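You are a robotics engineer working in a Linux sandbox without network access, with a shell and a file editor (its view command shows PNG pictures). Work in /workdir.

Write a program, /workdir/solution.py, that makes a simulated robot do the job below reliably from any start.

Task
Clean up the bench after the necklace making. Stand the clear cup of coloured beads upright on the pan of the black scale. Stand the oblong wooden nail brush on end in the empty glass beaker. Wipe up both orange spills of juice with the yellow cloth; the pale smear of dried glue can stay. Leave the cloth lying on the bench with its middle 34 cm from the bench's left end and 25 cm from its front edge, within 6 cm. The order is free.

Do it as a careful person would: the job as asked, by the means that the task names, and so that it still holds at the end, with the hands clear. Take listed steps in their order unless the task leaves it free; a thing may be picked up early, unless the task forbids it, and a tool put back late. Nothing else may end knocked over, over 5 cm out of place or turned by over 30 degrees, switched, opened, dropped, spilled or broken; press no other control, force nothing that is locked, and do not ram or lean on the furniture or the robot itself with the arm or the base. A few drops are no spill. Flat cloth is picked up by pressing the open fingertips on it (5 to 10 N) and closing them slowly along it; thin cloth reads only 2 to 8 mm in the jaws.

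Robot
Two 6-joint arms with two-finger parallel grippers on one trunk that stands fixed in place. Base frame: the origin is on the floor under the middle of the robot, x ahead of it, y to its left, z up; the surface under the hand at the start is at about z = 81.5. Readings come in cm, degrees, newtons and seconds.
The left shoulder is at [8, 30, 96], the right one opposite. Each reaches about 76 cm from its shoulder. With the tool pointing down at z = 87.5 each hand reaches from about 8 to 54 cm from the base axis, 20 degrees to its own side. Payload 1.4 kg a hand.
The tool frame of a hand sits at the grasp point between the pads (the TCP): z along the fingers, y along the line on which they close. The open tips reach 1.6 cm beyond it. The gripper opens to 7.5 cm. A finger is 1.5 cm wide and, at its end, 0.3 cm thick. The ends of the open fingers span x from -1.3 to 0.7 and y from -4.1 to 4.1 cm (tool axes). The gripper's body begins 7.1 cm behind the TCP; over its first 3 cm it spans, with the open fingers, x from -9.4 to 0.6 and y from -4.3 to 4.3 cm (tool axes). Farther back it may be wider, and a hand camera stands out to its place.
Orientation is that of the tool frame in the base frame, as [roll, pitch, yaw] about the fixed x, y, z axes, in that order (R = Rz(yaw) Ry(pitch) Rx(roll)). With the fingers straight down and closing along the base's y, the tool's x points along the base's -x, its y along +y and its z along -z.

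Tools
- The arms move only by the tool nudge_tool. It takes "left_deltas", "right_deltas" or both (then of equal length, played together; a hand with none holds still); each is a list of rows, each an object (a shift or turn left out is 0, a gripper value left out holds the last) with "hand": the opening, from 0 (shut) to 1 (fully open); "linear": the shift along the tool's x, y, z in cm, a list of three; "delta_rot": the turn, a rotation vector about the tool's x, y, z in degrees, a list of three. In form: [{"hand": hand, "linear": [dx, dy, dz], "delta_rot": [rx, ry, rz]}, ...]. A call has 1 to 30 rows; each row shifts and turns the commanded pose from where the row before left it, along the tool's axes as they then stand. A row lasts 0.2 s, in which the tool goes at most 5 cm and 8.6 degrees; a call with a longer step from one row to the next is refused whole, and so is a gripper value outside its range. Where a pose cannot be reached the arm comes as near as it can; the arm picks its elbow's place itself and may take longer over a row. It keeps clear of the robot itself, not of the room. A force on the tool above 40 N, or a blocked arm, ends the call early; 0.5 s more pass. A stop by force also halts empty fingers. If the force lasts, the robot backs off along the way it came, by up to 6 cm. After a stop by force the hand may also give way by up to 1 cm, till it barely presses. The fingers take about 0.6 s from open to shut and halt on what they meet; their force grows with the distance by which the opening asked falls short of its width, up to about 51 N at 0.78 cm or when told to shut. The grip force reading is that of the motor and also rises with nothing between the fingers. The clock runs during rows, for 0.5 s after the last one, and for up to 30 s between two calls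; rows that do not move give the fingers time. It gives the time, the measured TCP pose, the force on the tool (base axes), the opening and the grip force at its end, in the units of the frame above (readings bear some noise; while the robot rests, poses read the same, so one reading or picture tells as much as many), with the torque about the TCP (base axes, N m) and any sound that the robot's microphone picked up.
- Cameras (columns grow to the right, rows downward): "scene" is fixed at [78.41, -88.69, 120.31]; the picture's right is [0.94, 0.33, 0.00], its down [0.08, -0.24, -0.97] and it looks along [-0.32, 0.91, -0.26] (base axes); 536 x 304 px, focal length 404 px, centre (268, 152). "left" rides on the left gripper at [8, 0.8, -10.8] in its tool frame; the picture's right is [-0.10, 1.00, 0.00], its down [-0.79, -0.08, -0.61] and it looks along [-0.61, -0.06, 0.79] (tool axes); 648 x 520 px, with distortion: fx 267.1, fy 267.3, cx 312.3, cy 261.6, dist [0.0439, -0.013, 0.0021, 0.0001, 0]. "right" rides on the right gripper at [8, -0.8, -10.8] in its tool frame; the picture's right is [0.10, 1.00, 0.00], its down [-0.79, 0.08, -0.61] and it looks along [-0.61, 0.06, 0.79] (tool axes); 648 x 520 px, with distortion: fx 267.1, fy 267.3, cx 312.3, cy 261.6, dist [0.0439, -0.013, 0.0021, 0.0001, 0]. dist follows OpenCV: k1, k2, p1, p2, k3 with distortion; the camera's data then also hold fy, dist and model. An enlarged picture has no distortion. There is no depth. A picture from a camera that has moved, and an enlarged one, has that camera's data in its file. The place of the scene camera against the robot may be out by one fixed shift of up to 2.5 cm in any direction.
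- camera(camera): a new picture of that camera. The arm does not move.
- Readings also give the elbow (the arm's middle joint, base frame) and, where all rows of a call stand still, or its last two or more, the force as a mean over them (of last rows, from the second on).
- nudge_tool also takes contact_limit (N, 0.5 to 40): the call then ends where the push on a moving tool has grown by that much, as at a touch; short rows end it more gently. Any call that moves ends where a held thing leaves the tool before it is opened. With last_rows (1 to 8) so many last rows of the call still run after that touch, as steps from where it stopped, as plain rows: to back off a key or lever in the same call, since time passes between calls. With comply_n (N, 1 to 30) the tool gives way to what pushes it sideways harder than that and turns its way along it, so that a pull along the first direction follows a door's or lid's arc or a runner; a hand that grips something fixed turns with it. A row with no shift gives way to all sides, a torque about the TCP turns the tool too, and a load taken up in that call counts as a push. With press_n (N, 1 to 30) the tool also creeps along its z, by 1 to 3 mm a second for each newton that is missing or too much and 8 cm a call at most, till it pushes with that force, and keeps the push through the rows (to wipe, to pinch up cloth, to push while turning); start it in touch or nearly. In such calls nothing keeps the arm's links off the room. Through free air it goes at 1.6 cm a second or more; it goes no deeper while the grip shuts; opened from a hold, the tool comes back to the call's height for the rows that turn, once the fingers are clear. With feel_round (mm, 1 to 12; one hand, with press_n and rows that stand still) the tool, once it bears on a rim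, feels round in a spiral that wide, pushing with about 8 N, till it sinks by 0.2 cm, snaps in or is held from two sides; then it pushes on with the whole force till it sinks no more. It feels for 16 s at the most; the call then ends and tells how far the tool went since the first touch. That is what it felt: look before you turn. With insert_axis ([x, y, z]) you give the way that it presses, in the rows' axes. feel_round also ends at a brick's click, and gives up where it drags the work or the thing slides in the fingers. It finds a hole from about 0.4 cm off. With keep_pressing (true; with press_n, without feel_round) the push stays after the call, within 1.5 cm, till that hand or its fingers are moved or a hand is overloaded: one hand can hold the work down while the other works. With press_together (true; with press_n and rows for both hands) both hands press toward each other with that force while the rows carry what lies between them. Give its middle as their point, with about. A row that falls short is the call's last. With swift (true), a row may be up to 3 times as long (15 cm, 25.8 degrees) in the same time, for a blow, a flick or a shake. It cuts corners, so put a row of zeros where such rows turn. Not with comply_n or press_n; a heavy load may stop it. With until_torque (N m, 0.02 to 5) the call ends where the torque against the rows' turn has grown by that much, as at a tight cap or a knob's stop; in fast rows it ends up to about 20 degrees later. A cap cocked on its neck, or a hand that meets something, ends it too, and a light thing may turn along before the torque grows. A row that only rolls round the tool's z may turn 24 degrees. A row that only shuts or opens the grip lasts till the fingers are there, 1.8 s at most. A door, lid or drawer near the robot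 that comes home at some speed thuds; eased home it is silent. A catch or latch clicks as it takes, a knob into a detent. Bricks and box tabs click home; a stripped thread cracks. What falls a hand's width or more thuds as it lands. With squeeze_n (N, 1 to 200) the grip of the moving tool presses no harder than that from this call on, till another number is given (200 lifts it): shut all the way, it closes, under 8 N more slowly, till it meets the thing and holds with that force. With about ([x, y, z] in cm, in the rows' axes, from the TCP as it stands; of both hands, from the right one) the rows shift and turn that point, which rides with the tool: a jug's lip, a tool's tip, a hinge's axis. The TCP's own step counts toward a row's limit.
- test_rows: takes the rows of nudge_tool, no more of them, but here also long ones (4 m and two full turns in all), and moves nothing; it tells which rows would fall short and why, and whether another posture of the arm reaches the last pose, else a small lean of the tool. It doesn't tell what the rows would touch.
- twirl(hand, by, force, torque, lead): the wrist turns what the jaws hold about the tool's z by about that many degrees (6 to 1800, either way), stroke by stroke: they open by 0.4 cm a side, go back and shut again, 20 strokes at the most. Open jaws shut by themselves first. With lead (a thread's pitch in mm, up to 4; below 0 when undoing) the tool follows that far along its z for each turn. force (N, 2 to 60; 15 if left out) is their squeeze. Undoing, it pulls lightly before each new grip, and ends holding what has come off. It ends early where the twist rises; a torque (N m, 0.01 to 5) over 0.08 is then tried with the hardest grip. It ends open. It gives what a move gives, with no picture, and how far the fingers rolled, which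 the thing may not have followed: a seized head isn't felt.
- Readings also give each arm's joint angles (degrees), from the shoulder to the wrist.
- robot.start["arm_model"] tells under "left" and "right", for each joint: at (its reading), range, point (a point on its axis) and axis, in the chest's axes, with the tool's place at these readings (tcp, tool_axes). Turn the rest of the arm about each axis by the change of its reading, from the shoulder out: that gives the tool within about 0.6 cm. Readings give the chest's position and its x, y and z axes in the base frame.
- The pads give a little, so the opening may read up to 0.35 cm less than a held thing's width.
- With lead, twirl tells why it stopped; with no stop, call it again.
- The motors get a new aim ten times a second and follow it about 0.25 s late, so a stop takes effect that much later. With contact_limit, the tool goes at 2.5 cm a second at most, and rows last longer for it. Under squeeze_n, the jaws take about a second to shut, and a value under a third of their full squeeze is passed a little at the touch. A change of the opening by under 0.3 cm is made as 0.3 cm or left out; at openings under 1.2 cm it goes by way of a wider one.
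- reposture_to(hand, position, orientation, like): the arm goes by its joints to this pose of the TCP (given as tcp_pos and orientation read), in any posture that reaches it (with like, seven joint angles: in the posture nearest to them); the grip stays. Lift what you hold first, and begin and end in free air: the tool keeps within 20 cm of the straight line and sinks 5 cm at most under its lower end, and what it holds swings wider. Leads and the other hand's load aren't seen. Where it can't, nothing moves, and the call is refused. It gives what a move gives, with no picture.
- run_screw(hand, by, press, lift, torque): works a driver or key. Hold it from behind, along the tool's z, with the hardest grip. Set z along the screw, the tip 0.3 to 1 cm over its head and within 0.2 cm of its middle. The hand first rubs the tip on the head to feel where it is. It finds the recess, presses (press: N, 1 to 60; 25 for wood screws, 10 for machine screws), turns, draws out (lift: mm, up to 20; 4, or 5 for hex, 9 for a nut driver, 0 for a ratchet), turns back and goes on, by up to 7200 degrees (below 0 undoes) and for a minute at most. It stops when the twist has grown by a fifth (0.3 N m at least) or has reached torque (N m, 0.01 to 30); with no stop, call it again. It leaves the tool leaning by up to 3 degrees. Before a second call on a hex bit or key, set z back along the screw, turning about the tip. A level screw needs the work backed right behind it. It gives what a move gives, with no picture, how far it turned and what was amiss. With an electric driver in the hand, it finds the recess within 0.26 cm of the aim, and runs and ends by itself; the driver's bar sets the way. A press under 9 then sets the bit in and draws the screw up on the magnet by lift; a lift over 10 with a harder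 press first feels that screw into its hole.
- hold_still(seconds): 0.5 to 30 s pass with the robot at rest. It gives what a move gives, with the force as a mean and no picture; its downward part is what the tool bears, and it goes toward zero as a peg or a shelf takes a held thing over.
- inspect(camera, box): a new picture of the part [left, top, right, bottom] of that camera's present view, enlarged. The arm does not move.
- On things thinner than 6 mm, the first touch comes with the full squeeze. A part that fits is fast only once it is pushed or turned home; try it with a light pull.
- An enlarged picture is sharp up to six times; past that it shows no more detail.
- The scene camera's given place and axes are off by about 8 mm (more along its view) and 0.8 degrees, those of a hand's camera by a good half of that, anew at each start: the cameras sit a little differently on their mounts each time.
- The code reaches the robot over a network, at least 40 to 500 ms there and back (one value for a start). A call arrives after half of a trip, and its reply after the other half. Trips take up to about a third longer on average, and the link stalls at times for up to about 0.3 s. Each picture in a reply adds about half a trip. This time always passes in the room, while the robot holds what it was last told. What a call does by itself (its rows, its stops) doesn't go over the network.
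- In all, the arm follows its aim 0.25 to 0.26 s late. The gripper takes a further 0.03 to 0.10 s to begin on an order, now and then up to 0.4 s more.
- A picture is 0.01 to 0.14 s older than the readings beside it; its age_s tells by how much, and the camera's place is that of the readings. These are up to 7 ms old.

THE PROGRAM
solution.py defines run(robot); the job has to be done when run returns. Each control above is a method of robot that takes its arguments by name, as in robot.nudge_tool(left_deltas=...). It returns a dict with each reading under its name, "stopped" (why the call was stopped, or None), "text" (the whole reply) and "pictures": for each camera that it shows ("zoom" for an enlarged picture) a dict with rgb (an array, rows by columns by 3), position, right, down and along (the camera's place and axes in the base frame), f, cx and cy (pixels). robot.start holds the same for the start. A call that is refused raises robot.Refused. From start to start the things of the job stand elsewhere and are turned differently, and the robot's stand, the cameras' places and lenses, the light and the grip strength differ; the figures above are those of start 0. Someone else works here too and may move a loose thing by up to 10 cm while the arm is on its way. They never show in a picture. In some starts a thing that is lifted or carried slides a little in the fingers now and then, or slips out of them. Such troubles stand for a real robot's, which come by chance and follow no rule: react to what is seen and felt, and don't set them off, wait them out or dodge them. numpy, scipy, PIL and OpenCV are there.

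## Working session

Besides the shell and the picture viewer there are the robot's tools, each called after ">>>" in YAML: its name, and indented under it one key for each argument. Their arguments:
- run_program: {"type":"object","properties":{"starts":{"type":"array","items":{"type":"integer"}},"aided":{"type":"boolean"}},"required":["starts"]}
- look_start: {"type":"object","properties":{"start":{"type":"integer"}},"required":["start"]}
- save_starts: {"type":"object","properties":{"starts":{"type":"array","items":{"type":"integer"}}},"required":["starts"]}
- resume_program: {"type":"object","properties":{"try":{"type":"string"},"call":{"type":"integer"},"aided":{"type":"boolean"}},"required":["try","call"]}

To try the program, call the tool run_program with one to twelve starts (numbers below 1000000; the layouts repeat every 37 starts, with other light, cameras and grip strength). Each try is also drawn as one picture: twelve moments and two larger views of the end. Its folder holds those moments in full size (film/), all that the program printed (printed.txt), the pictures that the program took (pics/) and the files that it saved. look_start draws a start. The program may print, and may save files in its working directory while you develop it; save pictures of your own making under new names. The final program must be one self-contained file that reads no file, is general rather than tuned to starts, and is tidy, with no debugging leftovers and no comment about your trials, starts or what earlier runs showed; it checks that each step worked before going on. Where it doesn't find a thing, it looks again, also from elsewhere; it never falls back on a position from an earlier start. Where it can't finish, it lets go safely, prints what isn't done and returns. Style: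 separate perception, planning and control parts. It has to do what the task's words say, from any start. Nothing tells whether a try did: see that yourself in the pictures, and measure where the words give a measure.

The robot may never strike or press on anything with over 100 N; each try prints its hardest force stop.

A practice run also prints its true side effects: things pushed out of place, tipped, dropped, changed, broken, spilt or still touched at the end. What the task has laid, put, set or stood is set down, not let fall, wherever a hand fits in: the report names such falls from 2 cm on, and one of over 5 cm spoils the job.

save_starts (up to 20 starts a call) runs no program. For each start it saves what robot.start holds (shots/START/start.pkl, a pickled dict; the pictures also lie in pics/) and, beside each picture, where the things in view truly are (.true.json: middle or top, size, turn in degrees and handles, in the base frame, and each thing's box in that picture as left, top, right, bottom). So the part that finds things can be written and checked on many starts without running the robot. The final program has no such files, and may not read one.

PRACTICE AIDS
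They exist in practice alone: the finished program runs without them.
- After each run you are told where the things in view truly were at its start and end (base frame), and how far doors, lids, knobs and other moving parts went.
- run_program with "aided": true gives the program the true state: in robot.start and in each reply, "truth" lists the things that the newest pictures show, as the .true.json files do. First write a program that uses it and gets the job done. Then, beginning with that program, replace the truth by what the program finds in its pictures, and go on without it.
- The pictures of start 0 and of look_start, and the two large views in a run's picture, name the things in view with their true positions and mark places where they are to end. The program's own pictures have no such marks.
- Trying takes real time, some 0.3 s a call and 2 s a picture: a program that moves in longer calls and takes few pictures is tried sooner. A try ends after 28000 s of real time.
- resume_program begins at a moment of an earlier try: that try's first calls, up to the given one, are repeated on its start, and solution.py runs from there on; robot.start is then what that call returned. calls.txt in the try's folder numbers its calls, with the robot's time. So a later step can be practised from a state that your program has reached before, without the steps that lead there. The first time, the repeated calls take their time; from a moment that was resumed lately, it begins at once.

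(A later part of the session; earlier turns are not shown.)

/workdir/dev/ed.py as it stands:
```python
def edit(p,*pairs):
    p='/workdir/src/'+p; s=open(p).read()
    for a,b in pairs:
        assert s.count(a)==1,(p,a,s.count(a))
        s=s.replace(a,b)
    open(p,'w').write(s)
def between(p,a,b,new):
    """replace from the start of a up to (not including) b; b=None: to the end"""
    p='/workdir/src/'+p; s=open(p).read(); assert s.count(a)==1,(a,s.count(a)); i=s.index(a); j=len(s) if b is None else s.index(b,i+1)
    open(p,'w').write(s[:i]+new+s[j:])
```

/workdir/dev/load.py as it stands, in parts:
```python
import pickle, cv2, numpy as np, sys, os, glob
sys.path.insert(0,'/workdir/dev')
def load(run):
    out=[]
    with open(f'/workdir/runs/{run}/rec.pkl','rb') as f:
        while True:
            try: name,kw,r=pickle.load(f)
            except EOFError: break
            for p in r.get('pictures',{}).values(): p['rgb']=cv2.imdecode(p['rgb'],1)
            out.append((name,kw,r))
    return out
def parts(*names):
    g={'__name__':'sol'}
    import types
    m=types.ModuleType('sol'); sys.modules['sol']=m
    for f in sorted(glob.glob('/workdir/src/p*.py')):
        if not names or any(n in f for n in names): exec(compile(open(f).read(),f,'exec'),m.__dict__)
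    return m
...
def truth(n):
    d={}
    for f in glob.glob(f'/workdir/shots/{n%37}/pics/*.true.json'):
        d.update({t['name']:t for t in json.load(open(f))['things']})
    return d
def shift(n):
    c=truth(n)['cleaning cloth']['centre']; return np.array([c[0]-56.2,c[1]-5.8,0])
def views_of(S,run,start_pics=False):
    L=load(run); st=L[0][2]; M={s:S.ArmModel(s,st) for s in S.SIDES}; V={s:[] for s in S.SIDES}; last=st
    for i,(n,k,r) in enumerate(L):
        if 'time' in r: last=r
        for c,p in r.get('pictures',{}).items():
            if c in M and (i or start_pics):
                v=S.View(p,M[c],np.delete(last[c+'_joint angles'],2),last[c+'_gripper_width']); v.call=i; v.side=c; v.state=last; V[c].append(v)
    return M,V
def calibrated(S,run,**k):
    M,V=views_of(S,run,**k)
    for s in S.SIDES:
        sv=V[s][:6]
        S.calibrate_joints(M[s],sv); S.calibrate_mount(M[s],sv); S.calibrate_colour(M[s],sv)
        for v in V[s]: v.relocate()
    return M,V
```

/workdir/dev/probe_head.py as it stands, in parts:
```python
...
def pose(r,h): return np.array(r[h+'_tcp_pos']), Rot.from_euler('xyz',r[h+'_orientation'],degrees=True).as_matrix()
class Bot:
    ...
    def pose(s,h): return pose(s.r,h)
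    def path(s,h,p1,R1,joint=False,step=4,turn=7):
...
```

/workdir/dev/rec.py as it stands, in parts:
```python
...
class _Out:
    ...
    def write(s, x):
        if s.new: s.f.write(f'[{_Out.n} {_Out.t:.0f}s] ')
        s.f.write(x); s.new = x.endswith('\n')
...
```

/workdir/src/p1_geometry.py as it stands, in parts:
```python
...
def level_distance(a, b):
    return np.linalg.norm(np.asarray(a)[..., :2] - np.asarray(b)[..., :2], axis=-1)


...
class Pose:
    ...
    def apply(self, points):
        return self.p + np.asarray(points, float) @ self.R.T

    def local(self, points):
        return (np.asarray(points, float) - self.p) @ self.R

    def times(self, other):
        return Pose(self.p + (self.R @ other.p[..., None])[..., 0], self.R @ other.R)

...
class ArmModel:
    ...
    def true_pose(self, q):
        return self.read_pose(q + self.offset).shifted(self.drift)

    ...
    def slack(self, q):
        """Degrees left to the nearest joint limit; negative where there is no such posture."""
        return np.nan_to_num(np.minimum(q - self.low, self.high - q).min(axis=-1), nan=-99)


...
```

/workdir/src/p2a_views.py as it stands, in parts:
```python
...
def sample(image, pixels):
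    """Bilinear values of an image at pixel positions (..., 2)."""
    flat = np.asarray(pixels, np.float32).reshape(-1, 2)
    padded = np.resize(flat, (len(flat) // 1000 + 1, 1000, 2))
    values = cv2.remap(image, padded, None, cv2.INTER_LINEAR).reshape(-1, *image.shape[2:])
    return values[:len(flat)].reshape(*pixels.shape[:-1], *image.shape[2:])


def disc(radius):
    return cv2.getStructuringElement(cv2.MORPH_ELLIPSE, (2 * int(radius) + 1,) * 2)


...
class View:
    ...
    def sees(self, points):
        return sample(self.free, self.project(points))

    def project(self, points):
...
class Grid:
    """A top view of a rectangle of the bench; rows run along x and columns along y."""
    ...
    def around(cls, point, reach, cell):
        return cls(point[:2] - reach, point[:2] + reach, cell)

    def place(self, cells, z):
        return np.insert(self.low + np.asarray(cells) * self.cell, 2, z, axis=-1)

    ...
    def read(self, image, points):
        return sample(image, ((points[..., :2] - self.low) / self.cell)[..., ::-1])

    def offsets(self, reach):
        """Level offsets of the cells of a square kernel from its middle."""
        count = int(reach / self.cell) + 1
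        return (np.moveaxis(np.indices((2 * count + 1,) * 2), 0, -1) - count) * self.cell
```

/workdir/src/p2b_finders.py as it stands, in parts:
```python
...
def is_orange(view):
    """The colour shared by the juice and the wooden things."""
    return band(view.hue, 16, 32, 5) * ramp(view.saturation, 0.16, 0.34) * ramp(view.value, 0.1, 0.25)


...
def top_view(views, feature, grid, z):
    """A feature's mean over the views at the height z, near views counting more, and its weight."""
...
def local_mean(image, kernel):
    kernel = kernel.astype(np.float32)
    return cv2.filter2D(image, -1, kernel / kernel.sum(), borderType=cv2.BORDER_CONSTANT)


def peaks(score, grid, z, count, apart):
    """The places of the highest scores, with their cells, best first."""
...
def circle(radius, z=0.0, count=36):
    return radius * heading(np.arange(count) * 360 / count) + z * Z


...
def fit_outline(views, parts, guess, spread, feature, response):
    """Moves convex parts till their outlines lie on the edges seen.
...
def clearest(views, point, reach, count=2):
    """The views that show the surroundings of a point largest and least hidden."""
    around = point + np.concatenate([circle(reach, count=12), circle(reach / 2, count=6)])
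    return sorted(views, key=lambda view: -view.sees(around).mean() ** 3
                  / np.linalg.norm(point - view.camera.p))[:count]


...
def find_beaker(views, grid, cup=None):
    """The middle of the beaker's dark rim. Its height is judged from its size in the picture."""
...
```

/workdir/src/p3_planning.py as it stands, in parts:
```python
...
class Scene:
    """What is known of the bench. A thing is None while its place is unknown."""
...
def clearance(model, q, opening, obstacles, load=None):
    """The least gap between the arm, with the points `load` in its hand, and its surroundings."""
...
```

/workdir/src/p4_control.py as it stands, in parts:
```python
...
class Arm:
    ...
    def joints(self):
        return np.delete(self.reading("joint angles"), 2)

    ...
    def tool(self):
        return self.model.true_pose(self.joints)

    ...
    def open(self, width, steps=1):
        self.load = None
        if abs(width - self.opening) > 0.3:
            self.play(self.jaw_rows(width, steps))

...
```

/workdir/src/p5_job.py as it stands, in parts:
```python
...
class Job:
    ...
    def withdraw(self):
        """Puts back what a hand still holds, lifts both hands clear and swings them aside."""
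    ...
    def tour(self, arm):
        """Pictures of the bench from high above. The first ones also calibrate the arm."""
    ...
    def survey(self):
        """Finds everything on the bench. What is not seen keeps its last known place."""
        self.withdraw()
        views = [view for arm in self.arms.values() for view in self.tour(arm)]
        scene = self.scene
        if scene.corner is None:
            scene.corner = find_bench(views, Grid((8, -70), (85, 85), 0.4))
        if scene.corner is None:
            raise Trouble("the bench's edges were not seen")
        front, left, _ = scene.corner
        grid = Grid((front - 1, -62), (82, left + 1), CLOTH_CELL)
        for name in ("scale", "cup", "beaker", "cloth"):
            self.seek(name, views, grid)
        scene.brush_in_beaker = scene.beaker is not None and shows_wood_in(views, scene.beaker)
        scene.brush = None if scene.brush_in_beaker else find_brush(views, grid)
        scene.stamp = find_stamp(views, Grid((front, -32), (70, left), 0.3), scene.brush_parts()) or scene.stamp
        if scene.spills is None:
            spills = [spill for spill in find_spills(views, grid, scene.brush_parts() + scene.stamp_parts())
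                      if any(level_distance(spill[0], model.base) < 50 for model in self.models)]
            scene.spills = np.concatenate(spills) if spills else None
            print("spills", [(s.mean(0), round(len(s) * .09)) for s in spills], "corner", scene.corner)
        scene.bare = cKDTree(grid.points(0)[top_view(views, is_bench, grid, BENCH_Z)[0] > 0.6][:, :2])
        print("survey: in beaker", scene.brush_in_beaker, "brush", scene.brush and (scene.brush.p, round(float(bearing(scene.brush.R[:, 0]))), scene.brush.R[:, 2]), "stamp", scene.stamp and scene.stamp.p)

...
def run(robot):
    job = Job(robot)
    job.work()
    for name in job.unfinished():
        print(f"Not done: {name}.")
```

View /workdir/view/a.png

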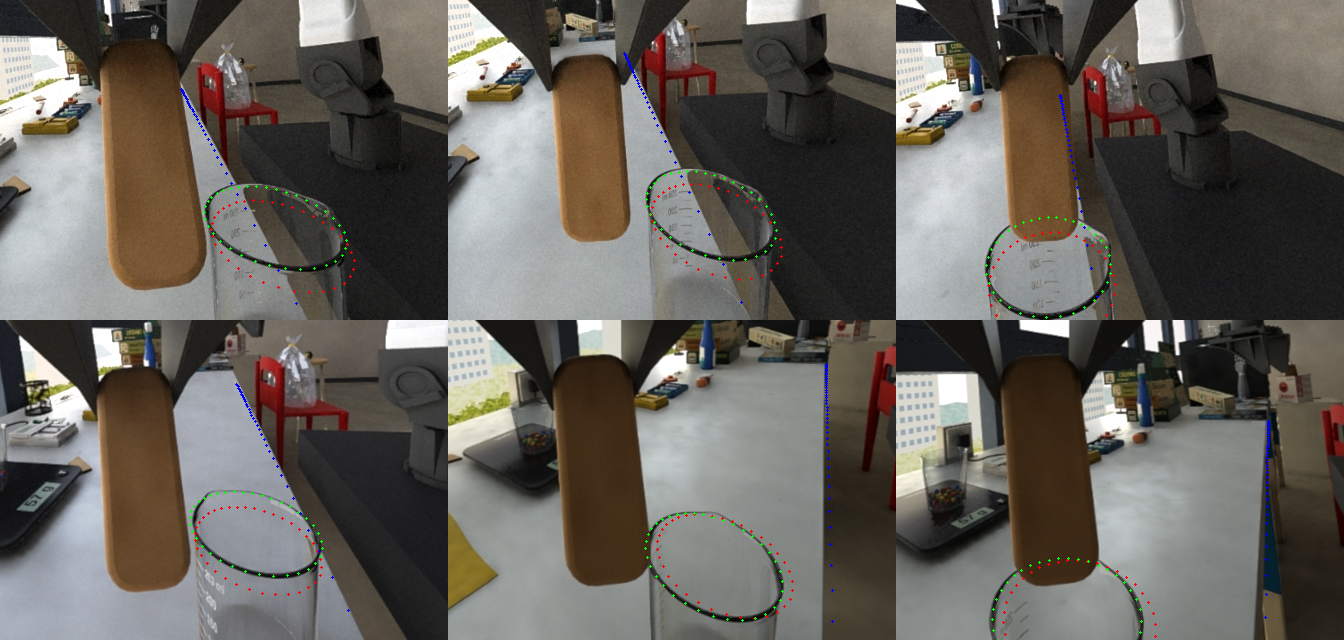

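```bash
cd /workdir; cat > dev/survtest.py <<'EOF'
"""survtest.py [runs...] : first survey of each run against the truth"""
import sys,warnings,re; sys.path.insert(0,'/workdir/dev'); warnings.simplefilter('ignore')
from load import *
from multiprocessing import Pool
def one(run):
    S=parts(); S.print=lambda *a:None
    n=int(run.split('start')[1]); T=truth(n)
    M,V=calibrated(S,run,limit=40); views=V['left'][:6]+V['right'][:6]
    job=S.Job.__new__(S.Job); job.scene=S.Scene(); job.models=list(M.values())
    try: job.perceive(views)
    except S.Trouble as t: return f'{run} {t}'
    sc=job.scene; out=run.ljust(13); sh=shift(n)
    def e(name,p,t):
        if p is None: return f' {name} NONE!!!'
        d=np.linalg.norm(np.asarray(p)[:2]-np.asarray(t)[:2]); return f' {name} {d:.1f}'+('!!!' if d>1.5 else '')
    out+=e('corner',sc.corner,np.array([20,40,0])+sh)+e('scale',sc.scale and sc.scale.p,np.array([60,-23,0])+sh)+e('cup',sc.cup,T['bead cup']['centre'])
    out+=e('beaker',sc.beaker,T['lab beaker']['centre'])+e('brush',sc.brush and sc.brush.p,T['nail brush']['centre'])+e('stamp',sc.stamp and sc.stamp.p,np.array([53,30,0])+sh)
    out+=e('cloth',None if sc.cloth is None else sc.cloth.mean(0),T['cleaning cloth']['centre'])
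    out+=e('spills',None if sc.spills is None else sc.spills.mean(0),np.array([34.1,8.5,0])+sh)+(f' {len(sc.spills)*.09:.0f}' if sc.spills is not None else '')+(' INBEAKER!!!' if sc.brush_in_beaker else '')
    return out
if __name__=='__main__':
    runs=sys.argv[1:] or sorted(os.path.basename(r) for r in glob.glob('/workdir/runs/*_start*') if int(os.path.basename(r)[:3])>=9 and os.path.exists(r+'/rec.pkl') and os.path.basename(r)[:3] not in ('010','011','012','013'))
    with Pool(os.cpu_count()) as p:
        for o in p.imap(one,runs): print(o)
EOF
python - <<'EOF'
import sys; sys.path.insert(0,'/workdir/dev')
from ed import *
s=open('/workdir/dev/load.py').read()
s=s.replace("def load(run):","def load(run,limit=10**9):").replace("        while True:\n","        while len(out)<limit:\n").replace("def views_of(S,run,start_pics=False):\n    L=load(run)","def views_of(S,run,start_pics=False,limit=10**9):\n    L=load(run,limit)")
open('/workdir/dev/load.py','w').write(s)
edit('p5_job.py',('''        """Finds everything on the bench. What is not seen keeps its last known place."""
        self.withdraw()
        views = [view for arm in self.arms.values() for view in self.tour(arm)]
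        scene''','''        self.withdraw()
        self.perceive([view for arm in self.arms.values() for view in self.tour(arm)])

    def perceive(self, views):
        """Finds everything on the bench. What is not seen keeps its last known place."""
        scene'''))
EOF
nproc; time python dev/survtest.py
```

```text
2
009_start0    corner 0.3 scale NONE!!! cup 0.3 beaker 0.4 brush 0.5 stamp 0.1 cloth 0.1 spills 0.5 35
009_start1    corner 0.3 scale 0.8 cup 0.2 beaker 0.5 brush 0.4 stamp 35.7!!! cloth 0.5 spills 6.6!!! 18
009_start10   corner 0.4 scale 0.6 cup 0.1 beaker 0.0 brush 0.6 stamp 1.0 cloth 0.4 spills 0.3 37
009_start11   corner 0.3 scale 0.7 cup 0.2 beaker 0.2 brush 0.4 stamp 0.4 cloth 0.4 spills 0.2 38
009_start12   corner 0.3 scale 0.8 cup 0.1 beaker 0.2 brush 0.4 stamp 3.0!!! cloth 0.3 spills 0.3 35
009_start16   corner 0.3 scale 0.7 cup 0.2 beaker 0.2 brush 0.4 stamp 0.1 cloth 0.3 spills 0.1 37
009_start17   corner 0.3 scale 0.6 cup 0.2 beaker 0.3 brush 0.5 stamp 0.4 cloth 0.4 spills 0.2 37
009_start2    corner 0.3 scale 0.8 cup 0.0 beaker 0.2 brush 0.2 stamp 0.4 cloth 0.2 spills 0.0 35
009_start23   corner 0.0 scale 0.7 cup 0.1 beaker 0.1 brush 0.3 stamp NONE!!! cloth 0.3 spills 0.3 37
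009_start3    corner 0.3 scale 1.1 cup 0.6 beaker 0.2 brush 0.3 stamp 0.2 cloth 0.3 spills 0.3 37
009_start32   corner 0.4 scale 0.7 cup 0.1 beaker 0.2 brush 0.4 stamp 1.1 cloth 0.4 spills 0.1 39
009_start5    corner 0.3 scale 0.8 cup 0.2 beaker 0.3 brush 0.5 stamp 1.0 cloth 0.4 spills 0.2 37
014_start0    corner 0.6 scale 1.1 cup 0.4 beaker 0.3 brush 0.5 stamp 0.4 cloth 0.2 spills 0.2 37
014_start32   corner 0.4 scale 0.8 cup 0.1 beaker 0.2 brush 0.2 stamp 0.7 cloth 0.1 spills 0.5 38
015_start23   corner 0.4 scale 0.2 cup 0.6 beaker NONE!!! brush 2.0!!! stamp NONE!!! cloth 0.3 spills 0.5 38
015_start27   corner 0.6 scale 1.0 cup 0.2 beaker 0.1 brush 0.5 stamp 0.7 cloth 0.1 spills 0.2 37
015_start32   corner 0.4 scale 0.8 cup 0.1 beaker 0.1 brush 0.3 stamp 0.4 cloth 0.1 spills 0.2 36
015_start4    corner 0.3 scale 0.8 cup 0.3 beaker 0.6 brush NONE!!! stamp 0.5 cloth 0.2 spills 11.6!!! 61
real	0m44.654s
user	1m23.597s
sys	0m1.063s
```

```bash
cd /workdir; cat > dev/tv.py <<'EOF'
"""tv.py z RUN... : colour top view of the first survey"""
import sys,warnings; sys.path.insert(0,'/workdir/dev'); warnings.simplefilter('ignore')
from load import *
S=parts(); S.print=lambda *a:None
z=float(sys.argv[1]); ims=[]
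for run in sys.argv[2:]:
    n=int(run.split('start')[1]); sh=shift(n)
    M,V=calibrated(S,run,limit=40); views=V['left'][:6]+V['right'][:6]
    print(run,[(m.offset[[0,3,4,5]],m.camera_shift,m.grey) for m in M.values()],[v.joints[0] for v in views])
    g=S.Grid(np.array([16,-40])+sh[:2],np.array([76,44])+sh[:2],.15)
    im=np.stack([S.top_view(views,lambda v:np.ascontiguousarray(v.balanced[...,c]),g,z)[0] for c in (2,1,0)],-1)
    im=np.ascontiguousarray((im*190).clip(0,255).astype(np.uint8)[::-1,::-1]); cv2.putText(im,run,(4,14),0,.5,(0,0,255),1); ims.append(im[:400,:560])
while len(ims)%2: ims.append(ims[0]*0)
cv2.imwrite('/workdir/view/a.png',np.vstack([np.hstack(ims[i:i+2]) for i in range(0,len(ims),2)]))
EOF
python dev/tv.py 83 009_start0 009_start1 015_start23 015_start4
```

```text
009_start0 [(array([-0.02,  0.74, -0.29,  2.94]), array([-0.04,  0.  ,  0.1 ]), array([158., 160., 158.])), (array([-0.27, -0.6 ,  0.7 ,  0.61]), array([-0.56, -0.09,  0.59]), array([164., 169., 168.]))] [np.float64(0.2), np.float64(49.1), np.float64(20.6), np.float64(-15.1), np.float64(-49.5), np.float64(0.3), np.float64(49.4), np.float64(20.0), np.float64(-15.2), np.float64(-49.7)]
009_start1 [(array([-0.38, -3.28, -0.94, -3.08]), array([ 0.43,  0.6 , -0.33]), array([162., 167., 165.])), (array([ 0.28, -1.59,  1.23, -0.57]), array([ 0.27,  0.17, -0.1 ]), array([180., 186., 188.]))] [np.float64(-0.4), np.float64(49.6), np.float64(19.9), np.float64(-15.3), np.float64(-50.1), np.float64(-0.3), np.float64(49.1), np.float64(20.4), np.float64(-15.6), np.float64(-49.6)]
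015_start23 [(array([-0.47,  2.12,  0.89, -0.75]), array([-0.38,  0.38,  0.71]), array([176., 181., 177.])), (array([-0.32,  0.68, -0.47,  0.67]), array([-0.33,  0.24, -0.11]), array([161., 168., 168.]))] [np.float64(-50.0), np.float64(-15.1), np.float64(20.3), np.float64(50.0), np.float64(32.6), np.float64(-4.9), np.float64(-50.2), np.float64(-15.1), np.float64(20.2), np.float64(49.6), np.float64(32.8), np.float64(-5.1)]
015_start4 [(array([-0.27,  0.88, -0.47, -2.73]), array([-0.38,  0.02,  0.37]), array([203., 206., 206.])), (array([-0.99, -0.03, -1.04,  0.95]), array([-0.12,  0.  ,  0.32]), array([183., 189., 187.]))] [np.float64(-49.7), np.float64(-15.6), np.float64(20.4), np.float64(49.7), np.float64(32.6), np.float64(-4.5), np.float64(-50.1), np.float64(-15.3), np.float64(20.3), np.float64(50.1), np.float64(32.6), np.float64(-4.8)]
```

View /workdir/view/a.png

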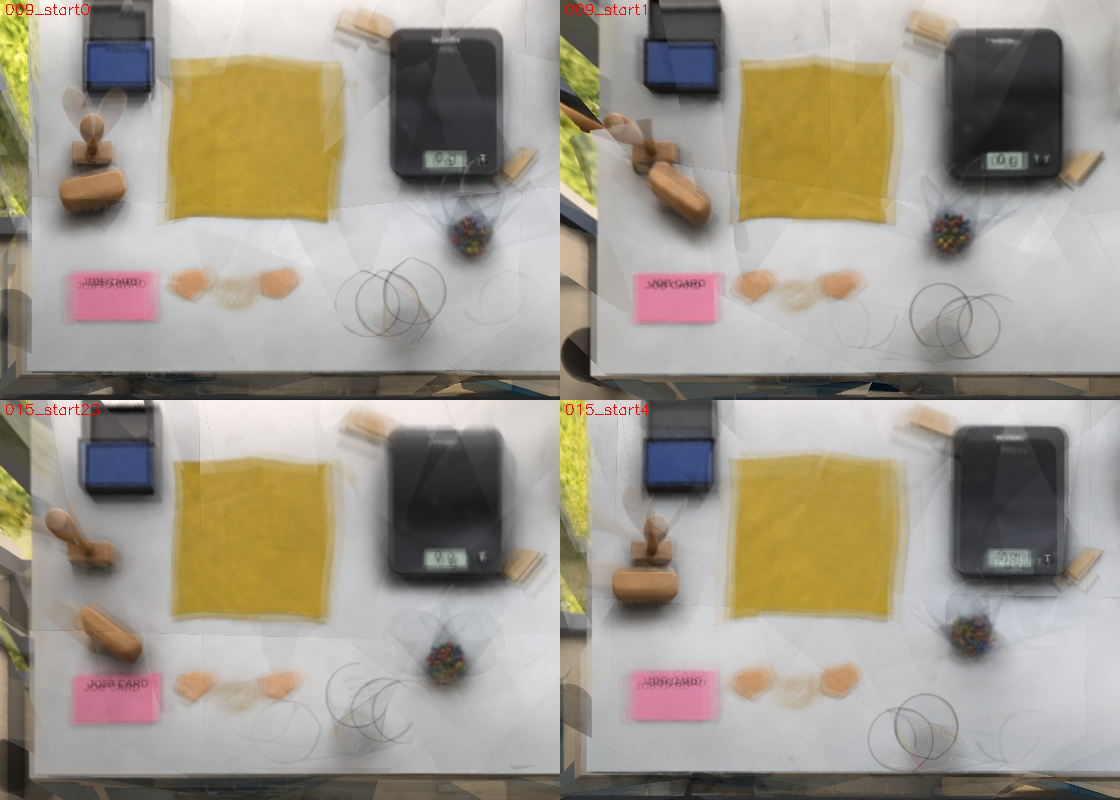

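```bash
cd /workdir; cat > dev/crops.py <<'EOF'
"""crops.py RUN:thing ... : the clearest survey views round a true thing"""
import sys,warnings; sys.path.insert(0,'/workdir/dev'); warnings.simplefilter('ignore')
from load import *
S=parts(); S.print=lambda *a:None
rows=[]
for a in sys.argv[1:]:
    run,th=a.split(':'); n=int(run.split('start')[1]); t=next(v for k,v in truth(n).items() if th in k); p=np.array(t['centre'])
    M,V=calibrated(S,run,limit=40); views=V['left'][:6]+V['right'][:6]; row=[]
    for v in S.clearest(views,p,5,5):
        c=v.project(p); r=int(11*267/np.linalg.norm(p-v.camera.p))
        im=v.rgb[...,::-1].copy(); im[v.free<.5]=im[v.free<.5]//2+np.array([0,60,0],np.uint8)
        im=cv2.resize(cv2.getRectSubPix(im,(2*r,2*r),tuple(map(float,c))),(260,260),interpolation=cv2.INTER_CUBIC)[::-1,::-1].copy()
        cv2.putText(im,f'{v.side[0]}{v.call} d{np.linalg.norm(p-v.camera.p):.0f}',(4,14),0,.5,(0,0,255),1); row.append(im)
    rows.append(np.hstack(row))
cv2.imwrite('/workdir/view/a.png',np.vstack(rows))
EOF
python dev/crops.py 015_start23:brush 015_start23:beaker 015_start4:brush 009_start1:brush
```

```text
(no output)
```

View /workdir/view/a.png

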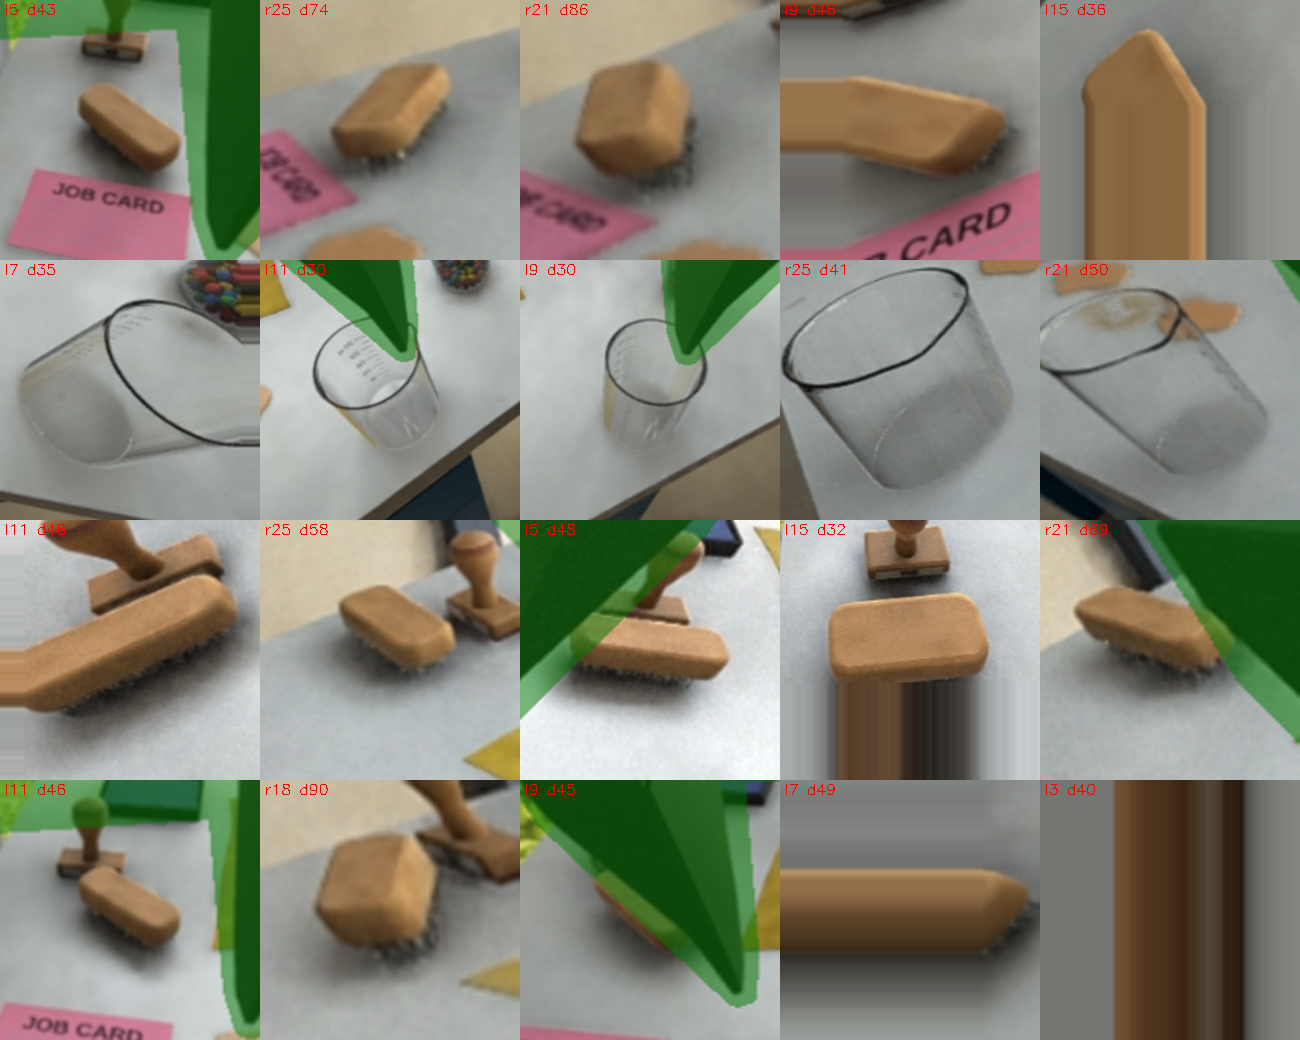

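```bash
cd /workdir; cat > dev/cover.py <<'EOF'
import sys,warnings,copy; sys.path.insert(0,'/workdir/dev'); warnings.simplefilter('ignore')
from load import *
S=parts(); S.print=lambda *a:None
M,V=views_of(S,'015_start32',limit=40)
xs,ys=np.meshgrid(np.arange(23,68,3.),np.arange(-48,67,3.),indexing='ij'); P=np.stack([xs,ys,xs*0+81.5],-1)
reach=np.minimum(*[S.level_distance(P,m.base) for m in M.values()]); W=(reach<60)*np.where(reach<50,1,.5)
ring=np.concatenate([S.circle(5.5,0,8),S.circle(3.5,8,6)])
def quality(q):
    out=[]
    for s in S.SIDES:
        eye=V[s][0]; pose=M[s].true_pose(q); pts=P[:,:,None]+ring
        seen=eye.sees(eye.tool.apply(pose.local(pts))).mean(-1); cam=pose.apply(eye.mount.p)
        d=np.linalg.norm(P-cam,axis=-1); out.append(seen**6*np.minimum((36/d)**2,1))
    return np.array(out)
def total(Q):
    Q=-np.sort(-np.concatenate(Q),axis=0); return Q[0]*.6+Q[1]*.3+Q[2]*.1
m=M['left']
C=[np.array([a,b,c,t-b-c,90,r],float) for a in range(-55,56,10) for b in range(-10,36,5) for c in range(50,110,5) for t in (150,160,170,178) for r in (-30,0,30)]
C=np.array([q for q in C if m.slack(q)>4]); cl=S.clearance(m,C,7.5,[S.ANYTHING_ON_BENCH]); cl=cl.min(-1) if cl.ndim>1 else cl
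C=C[cl>4]; cam=m.true_pose(C).times(V['left'][0].mount).p; C=C[cam[:,2]>110]; print(len(C))
QC=[quality(q) for q in C]
def show(qs):
    T=total([quality(q) for q in qs]); print('score',(np.sqrt(T)*W).sum()/W.sum())
    for i in range(len(T)-1,-1,-1): print(int(xs[i,0]),''.join(str(min(int(t*10),9)) if w else ' ' for t,w in zip(T[i,::-1],W[i,::-1])))
show(S.SURVEY)
for base,n in (([S.PARKED],6),):
    ch=[]
    f=lambda Q:(np.sqrt(total(Q))*W).sum()
    B=[quality(q) for q in base]
    for k in range(n): ch.append(max(range(len(C)),key=lambda i:f(B+[QC[j] for j in ch]+[QC[i]])))
    for k in list(range(n))*2: ch[k]=max(range(len(C)),key=lambda i:f(B+[QC[j] for j in ch[:k]+ch[k+1:]]+[QC[i]]))
    print(C[ch], m.true_pose(C[ch]).times(V['left'][0].mount).p); show(list(base)+list(C[ch]))
EOF
time python dev/cover.py
```

```text
3228
score 0.8075096116421716
65          4444655             5554444   
62      455444446666666     66666654444454
59    4445565455666666666 6666666665445654
56  34445566555566677776666777776665555665
53 124455577766677667777777777766776667775
50 111112246653455545887777788445554346532
47 111112246673455566668878866665554276622
44 112231257773455577766888767775554377721
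41 314451236887566787755696566787665788621
38 345551126898567998657676766889665898621
35 345761136998779997654777457799976899431
32 445787247999999999645777546799999999542
29 245889878999999997669999856799999999777
26 126899999999999999999979999999999999999
23 534799999988436899999979999998635889999
[[ 25.   0.  95.  83.  90.  30.]
 [  5.  10.  85.  75.  90.   0.]
 [ -5.   5.  90.  75.  90.  30.]
 [ 45.  20.  70.  70.  90.   0.]
 [-25.  20.  70.  80.  90.  30.]
 [-15.  25.  65.  80.  90.   0.]] [[ 18.43  18.14 112.57]
 [ 27.61  28.92 110.6 ]
 [ 26.98  26.32 111.12]
 [ 26.67  10.46 110.08]
 [ 32.69  36.38 111.78]
 [ 32.62  37.96 110.68]]
score 0.9047224899430588
65          5555444             4455545   
62      245665555565555     55556565556654
59    4333678556566666644 4566666675558763
56  44544477876667777766424667677776678775
53 465565588988788877766656677778887789885
50 456677879998899877887757788788998899978
47 445798999999899988888868888889998999999
44 456679999999999999989999989999999999999
41 257888999999999999989999988999999999999
38 348896889899999999899999998999999998988
35 345798998898897999898898998999798898898
32 567999988999656889989989999988666999889
29 456999889989876888999989999888788989888
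26 556998898999877888898888898888779998887
23 745576677899777888897887698888778997776
real	0m18.046s
user	0m17.505s
sys	0m0.748s
```

```bash
cd /workdir; sed -i 's/^show(S.SURVEY)//; s/for base,n in (.*/for base,n in ((list(S.SURVEY[:4]),4),):/' dev/cover.py; python dev/cover.py
```

```text
3228
[[  5.  20.  70.  80.  90.   0.]
 [ -5.  20.  70.  80.  90.  30.]
 [-25.  25.  65.  80.  90.  30.]
 [ 45.  30.  55.  75.  90.   0.]] [[ 31.61  28.57 111.56]
 [ 33.26  26.87 111.78]
 [ 34.62  37.28 110.9 ]
 [ 29.18   7.95 110.24]]
score 0.908534724068802
65          6553556             6555556   
62      355776555565566     65556555567654
59    5345577866667657666 6665567666677754
56  44565567887777877766676676778777788565
53 134567687989889877778787777778988989785
50 002578899998899888878999878888998899988
47 111167899998999987889999988789999899988
44 334445999999999899998999899998999999997
41 436678899999988999998798899999889999998
38 456778898999567999998878999999765999998
35 678998989998779998767878788899976899889
32 678999787999999999776777678899999999585
29 578999888999999998889999888999999999887
26 346999999999999999999979999999999999999
23 635799999988558899999979999998855889999
```

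```bash
cd /workdir; python - <<'EOF'
s=open('dev/cover.py').read()
s=s[:s.index("C=[np.array([a")]+s[s.index("def show"):s.index("for base,n")]
s+='''
for qs in ([S.PARKED,[-15,0,94,84,90,0],[20,0,94,84,90,0],[50,5,89,84,90,20],[45,25,62,78,90,0],[10,20,70,80,90,0],[-10,22,68,80,90,15],[-35,20,70,80,90,15]],):
    qs=np.array(qs,float); print(m.slack(qs),S.clearance(m,qs,7.5,[S.ANYTHING_ON_BENCH])); show(qs)
'''
open('dev/cover2.py','w').write(s)
EOF
python dev/cover2.py
```

```text
[ 4.  4.  4.  4. 10.  8.  8.  8.] [8.73 8.88 8.88 8.74 9.15 8.7  8.21 8.54]
score 0.8956140140194363
65          5421335             5332445   
62      346664223466654     55666432446664
59    0135777522357776555 5556677432457774
56  41002578872348877665525567678843578874
53 444111578995559887666626666788955699873
50 565312488998889998877666778899988999883
47 467754499999999996899767988899999999984
44 357899989999999899999979999998999999989
41 547999999999888999999999999999888999999
38 347899999998567999889999988999765899999
35 346899956998779997699999997799976899459
32 678999447999999999578999885799999999544
29 688999888999999998889999988899999999887
26 668999999999999999999979999999999999999
23 878799999988448899999979999998845889999
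```

```bash
cd /workdir; sed -i 's/\[45,25,62,78,90,0\].*\],):/[45,22,66,76,90,0],[10,20,70,80,90,0],[-12,25,65,80,90,0],[-28,20,70,80,90,30]],):/' dev/cover2.py; python dev/cover2.py; cat > dev/dbg4.py <<'EOF'
import sys,warnings; sys.path.insert(0,'/workdir/dev'); warnings.simplefilter('ignore')
from load import *
S=parts(); S.print=lambda *a:None
for run in ('015_start23','015_start4','015_start27'):
    n=int(run.split('start')[1]); b=np.array(truth(n)['lab beaker']['centre']); b[2]=90.9
    M,V=calibrated(S,run,limit=40); views=V['left'][:6]+V['right'][:6]
    near=S.clearest(views,b,4,4)
    for vs in [near[:2]]+[[v] for v in near]:
        r=S.fit_outline(vs,lambda x:[x+S.BEAKER_RIM],b,np.array([1,1,.25]),S.log_value,S.dark_line); print(run,[v.call for v in vs],r[0]-b,np.round(r[1:],2))
    grid=S.Grid((19,-62),(82,66),.3); z=91
    beside = np.abs(np.linalg.norm(grid.offsets(5.5), axis=-1) - S.BEAKER_RADIUS)
    dark = cv2.dilate(S.top_view(views, S.is_dark_line, grid, z)[0], S.disc(0.4 / grid.cell))
    score = S.local_mean(dark, beside < 0.25) - S.local_mean(dark, np.abs(beside - 1.4) < 0.3)
    print([(p-b,round(float(score[c]),2)) for p,c in S.peaks(score,grid,z,4,2)])
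EOF
python dev/dbg4.py
```

```text
[ 4.  4.  4.  4. 12.  8.  8.  8.] [8.73 8.88 8.88 8.74 9.32 8.7  7.82 8.46]
score 0.8993252600287664
65          6542334             4333456   
62      345766523456655     55665435556753
59    0135587753347766555 5556677435577854
56  54102458986447777665525566777746688854
53 566531569997558887666525667788856799963
50 466784679998689997777666777899985899975
47 456889899999999996888767888699999999998
44 155799999999999999999979999999999999999
41 327889999999888999999999999999888999999
38 345778777898567999899999998999765898777
35 345786676998779997699999996799976899476
32 578999657999999999578999885799999999556
29 577999888999999998889999988899999999888
26 558999999999999999999979999999999999999
23 867899999988448899999979999998845889999
015_start23 [25, 21] [ 0.33  0.81 -0.33] [0.58 2.  ]
015_start23 [25] [ 0.46 -0.48  0.81] [0.97 1.  ]
015_start23 [21] [-0.15 -0.45  0.44] [0.79 1.  ]
015_start23 [11] [0.16 0.18 0.22] [1.   0.66]
015_start23 [9] [0.12 0.37 0.05] [1.  0.8]
[(array([0.3, 0.1, 0.1]), 0.48), (array([ 47.4, -53.6,   0.1]), 0.33), (array([31.2, 32.2,  0.1]), 0.27), (array([ 42.6, -52.4,   0.1]), 0.24)]
015_start4 [23, 21] [ 0.47  0.34 -0.06] [0.77 2.  ]
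015_start4 [23] [0.32 0.36 0.33] [0.94 1.  ]
015_start4 [21] [ 0.36 -0.18  0.55] [0.94 1.  ]
015_start4 [9] [0.33 0.05 0.24] [0.91 0.61]
015_start4 [11] [ 0.08 -0.61  0.16] [1.   0.41]
[(array([0.5, 0.4, 0.1]), 0.57), (array([35. , 41.2,  0.1]), 0.37), (array([ 50.9, -47. ,   0.1]), 0.25), (array([ 32.9, -30.2,   0.1]), 0.25)]
015_start27 [21, 23] [ 0.09  0.05 -0.07] [0.86 1.75]
015_start27 [21] [-0.09 -0.37  0.43] [1.  0.9]
015_start27 [23] [-0.    0.07  0.26] [0.93 0.86]
015_start27 [9] [-0.13  0.79  0.58] [0.72 1.  ]
015_start27 [13] [0.33 0.3  0.61] [0.84 0.59]
[(array([0. , 0.1, 0.1]), 0.46), (array([30.9, 41.2,  0.1]), 0.35), (array([ 37.5, -35.6,   0.1]), 0.28), (array([ 46.2, -46.7,   0.1]), 0.24)]
```

```bash
cd /workdir; cat > dev/dbg5.py <<'EOF'
import sys,warnings; sys.path.insert(0,'/workdir/dev'); warnings.simplefilter('ignore')
from load import *
S=parts(); S.print=lambda *a:None
rows=[]
for run,a,z in (('015_start4',160,188),('015_start23',157,186),('014_start0',10**6,0)):
    n=int(run.split('start')[1]); b=np.array(truth(n)['lab beaker']['centre']); b[2]=90.9
    M,V=calibrated(S,run); al=sorted(V['left']+V['right'],key=lambda v:v.call)
    views=[v for v in al if a<=v.call<=z] or al[-12:]; row=[]
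    axis = np.concatenate([b + S.circle(0.7, -depth, 6) for depth in (1, 2.5, 4, 5.5)])
    for v in ([views[0]] if z else [v for v in al if 70<v.call<90][-1:])+S.clearest(views[1:],b,4,4):
        p=b-[0,0,3]; c=v.project(p); r=int(8*267/np.linalg.norm(p-v.camera.p))
        im=v.rgb[...,::-1].copy(); im[v.free<.5]=im[v.free<.5]//2+np.array([0,60,0],np.uint8)
        im=cv2.resize(cv2.getRectSubPix(im,(2*r,2*r),tuple(map(float,c))),(260,260),interpolation=cv2.INTER_CUBIC)[::-1,::-1].copy()
        cv2.putText(im,f'{v.side[0]}{v.call} {S.sample(S.is_orange(v),v.project(axis)).mean():.2f}',(4,14),0,.5,(0,0,255),1); row.append(im)
    rows.append(np.hstack(row)); print(S.find_beaker(views[1:],S.Grid.around(b,16,.3)))
cv2.imwrite('/workdir/view/a.png',np.vstack(rows))
EOF
python dev/dbg5.py
```

```text
[ 23.82 -11.99  90.83]
None
[ 27.69 -17.27  90.75]
```

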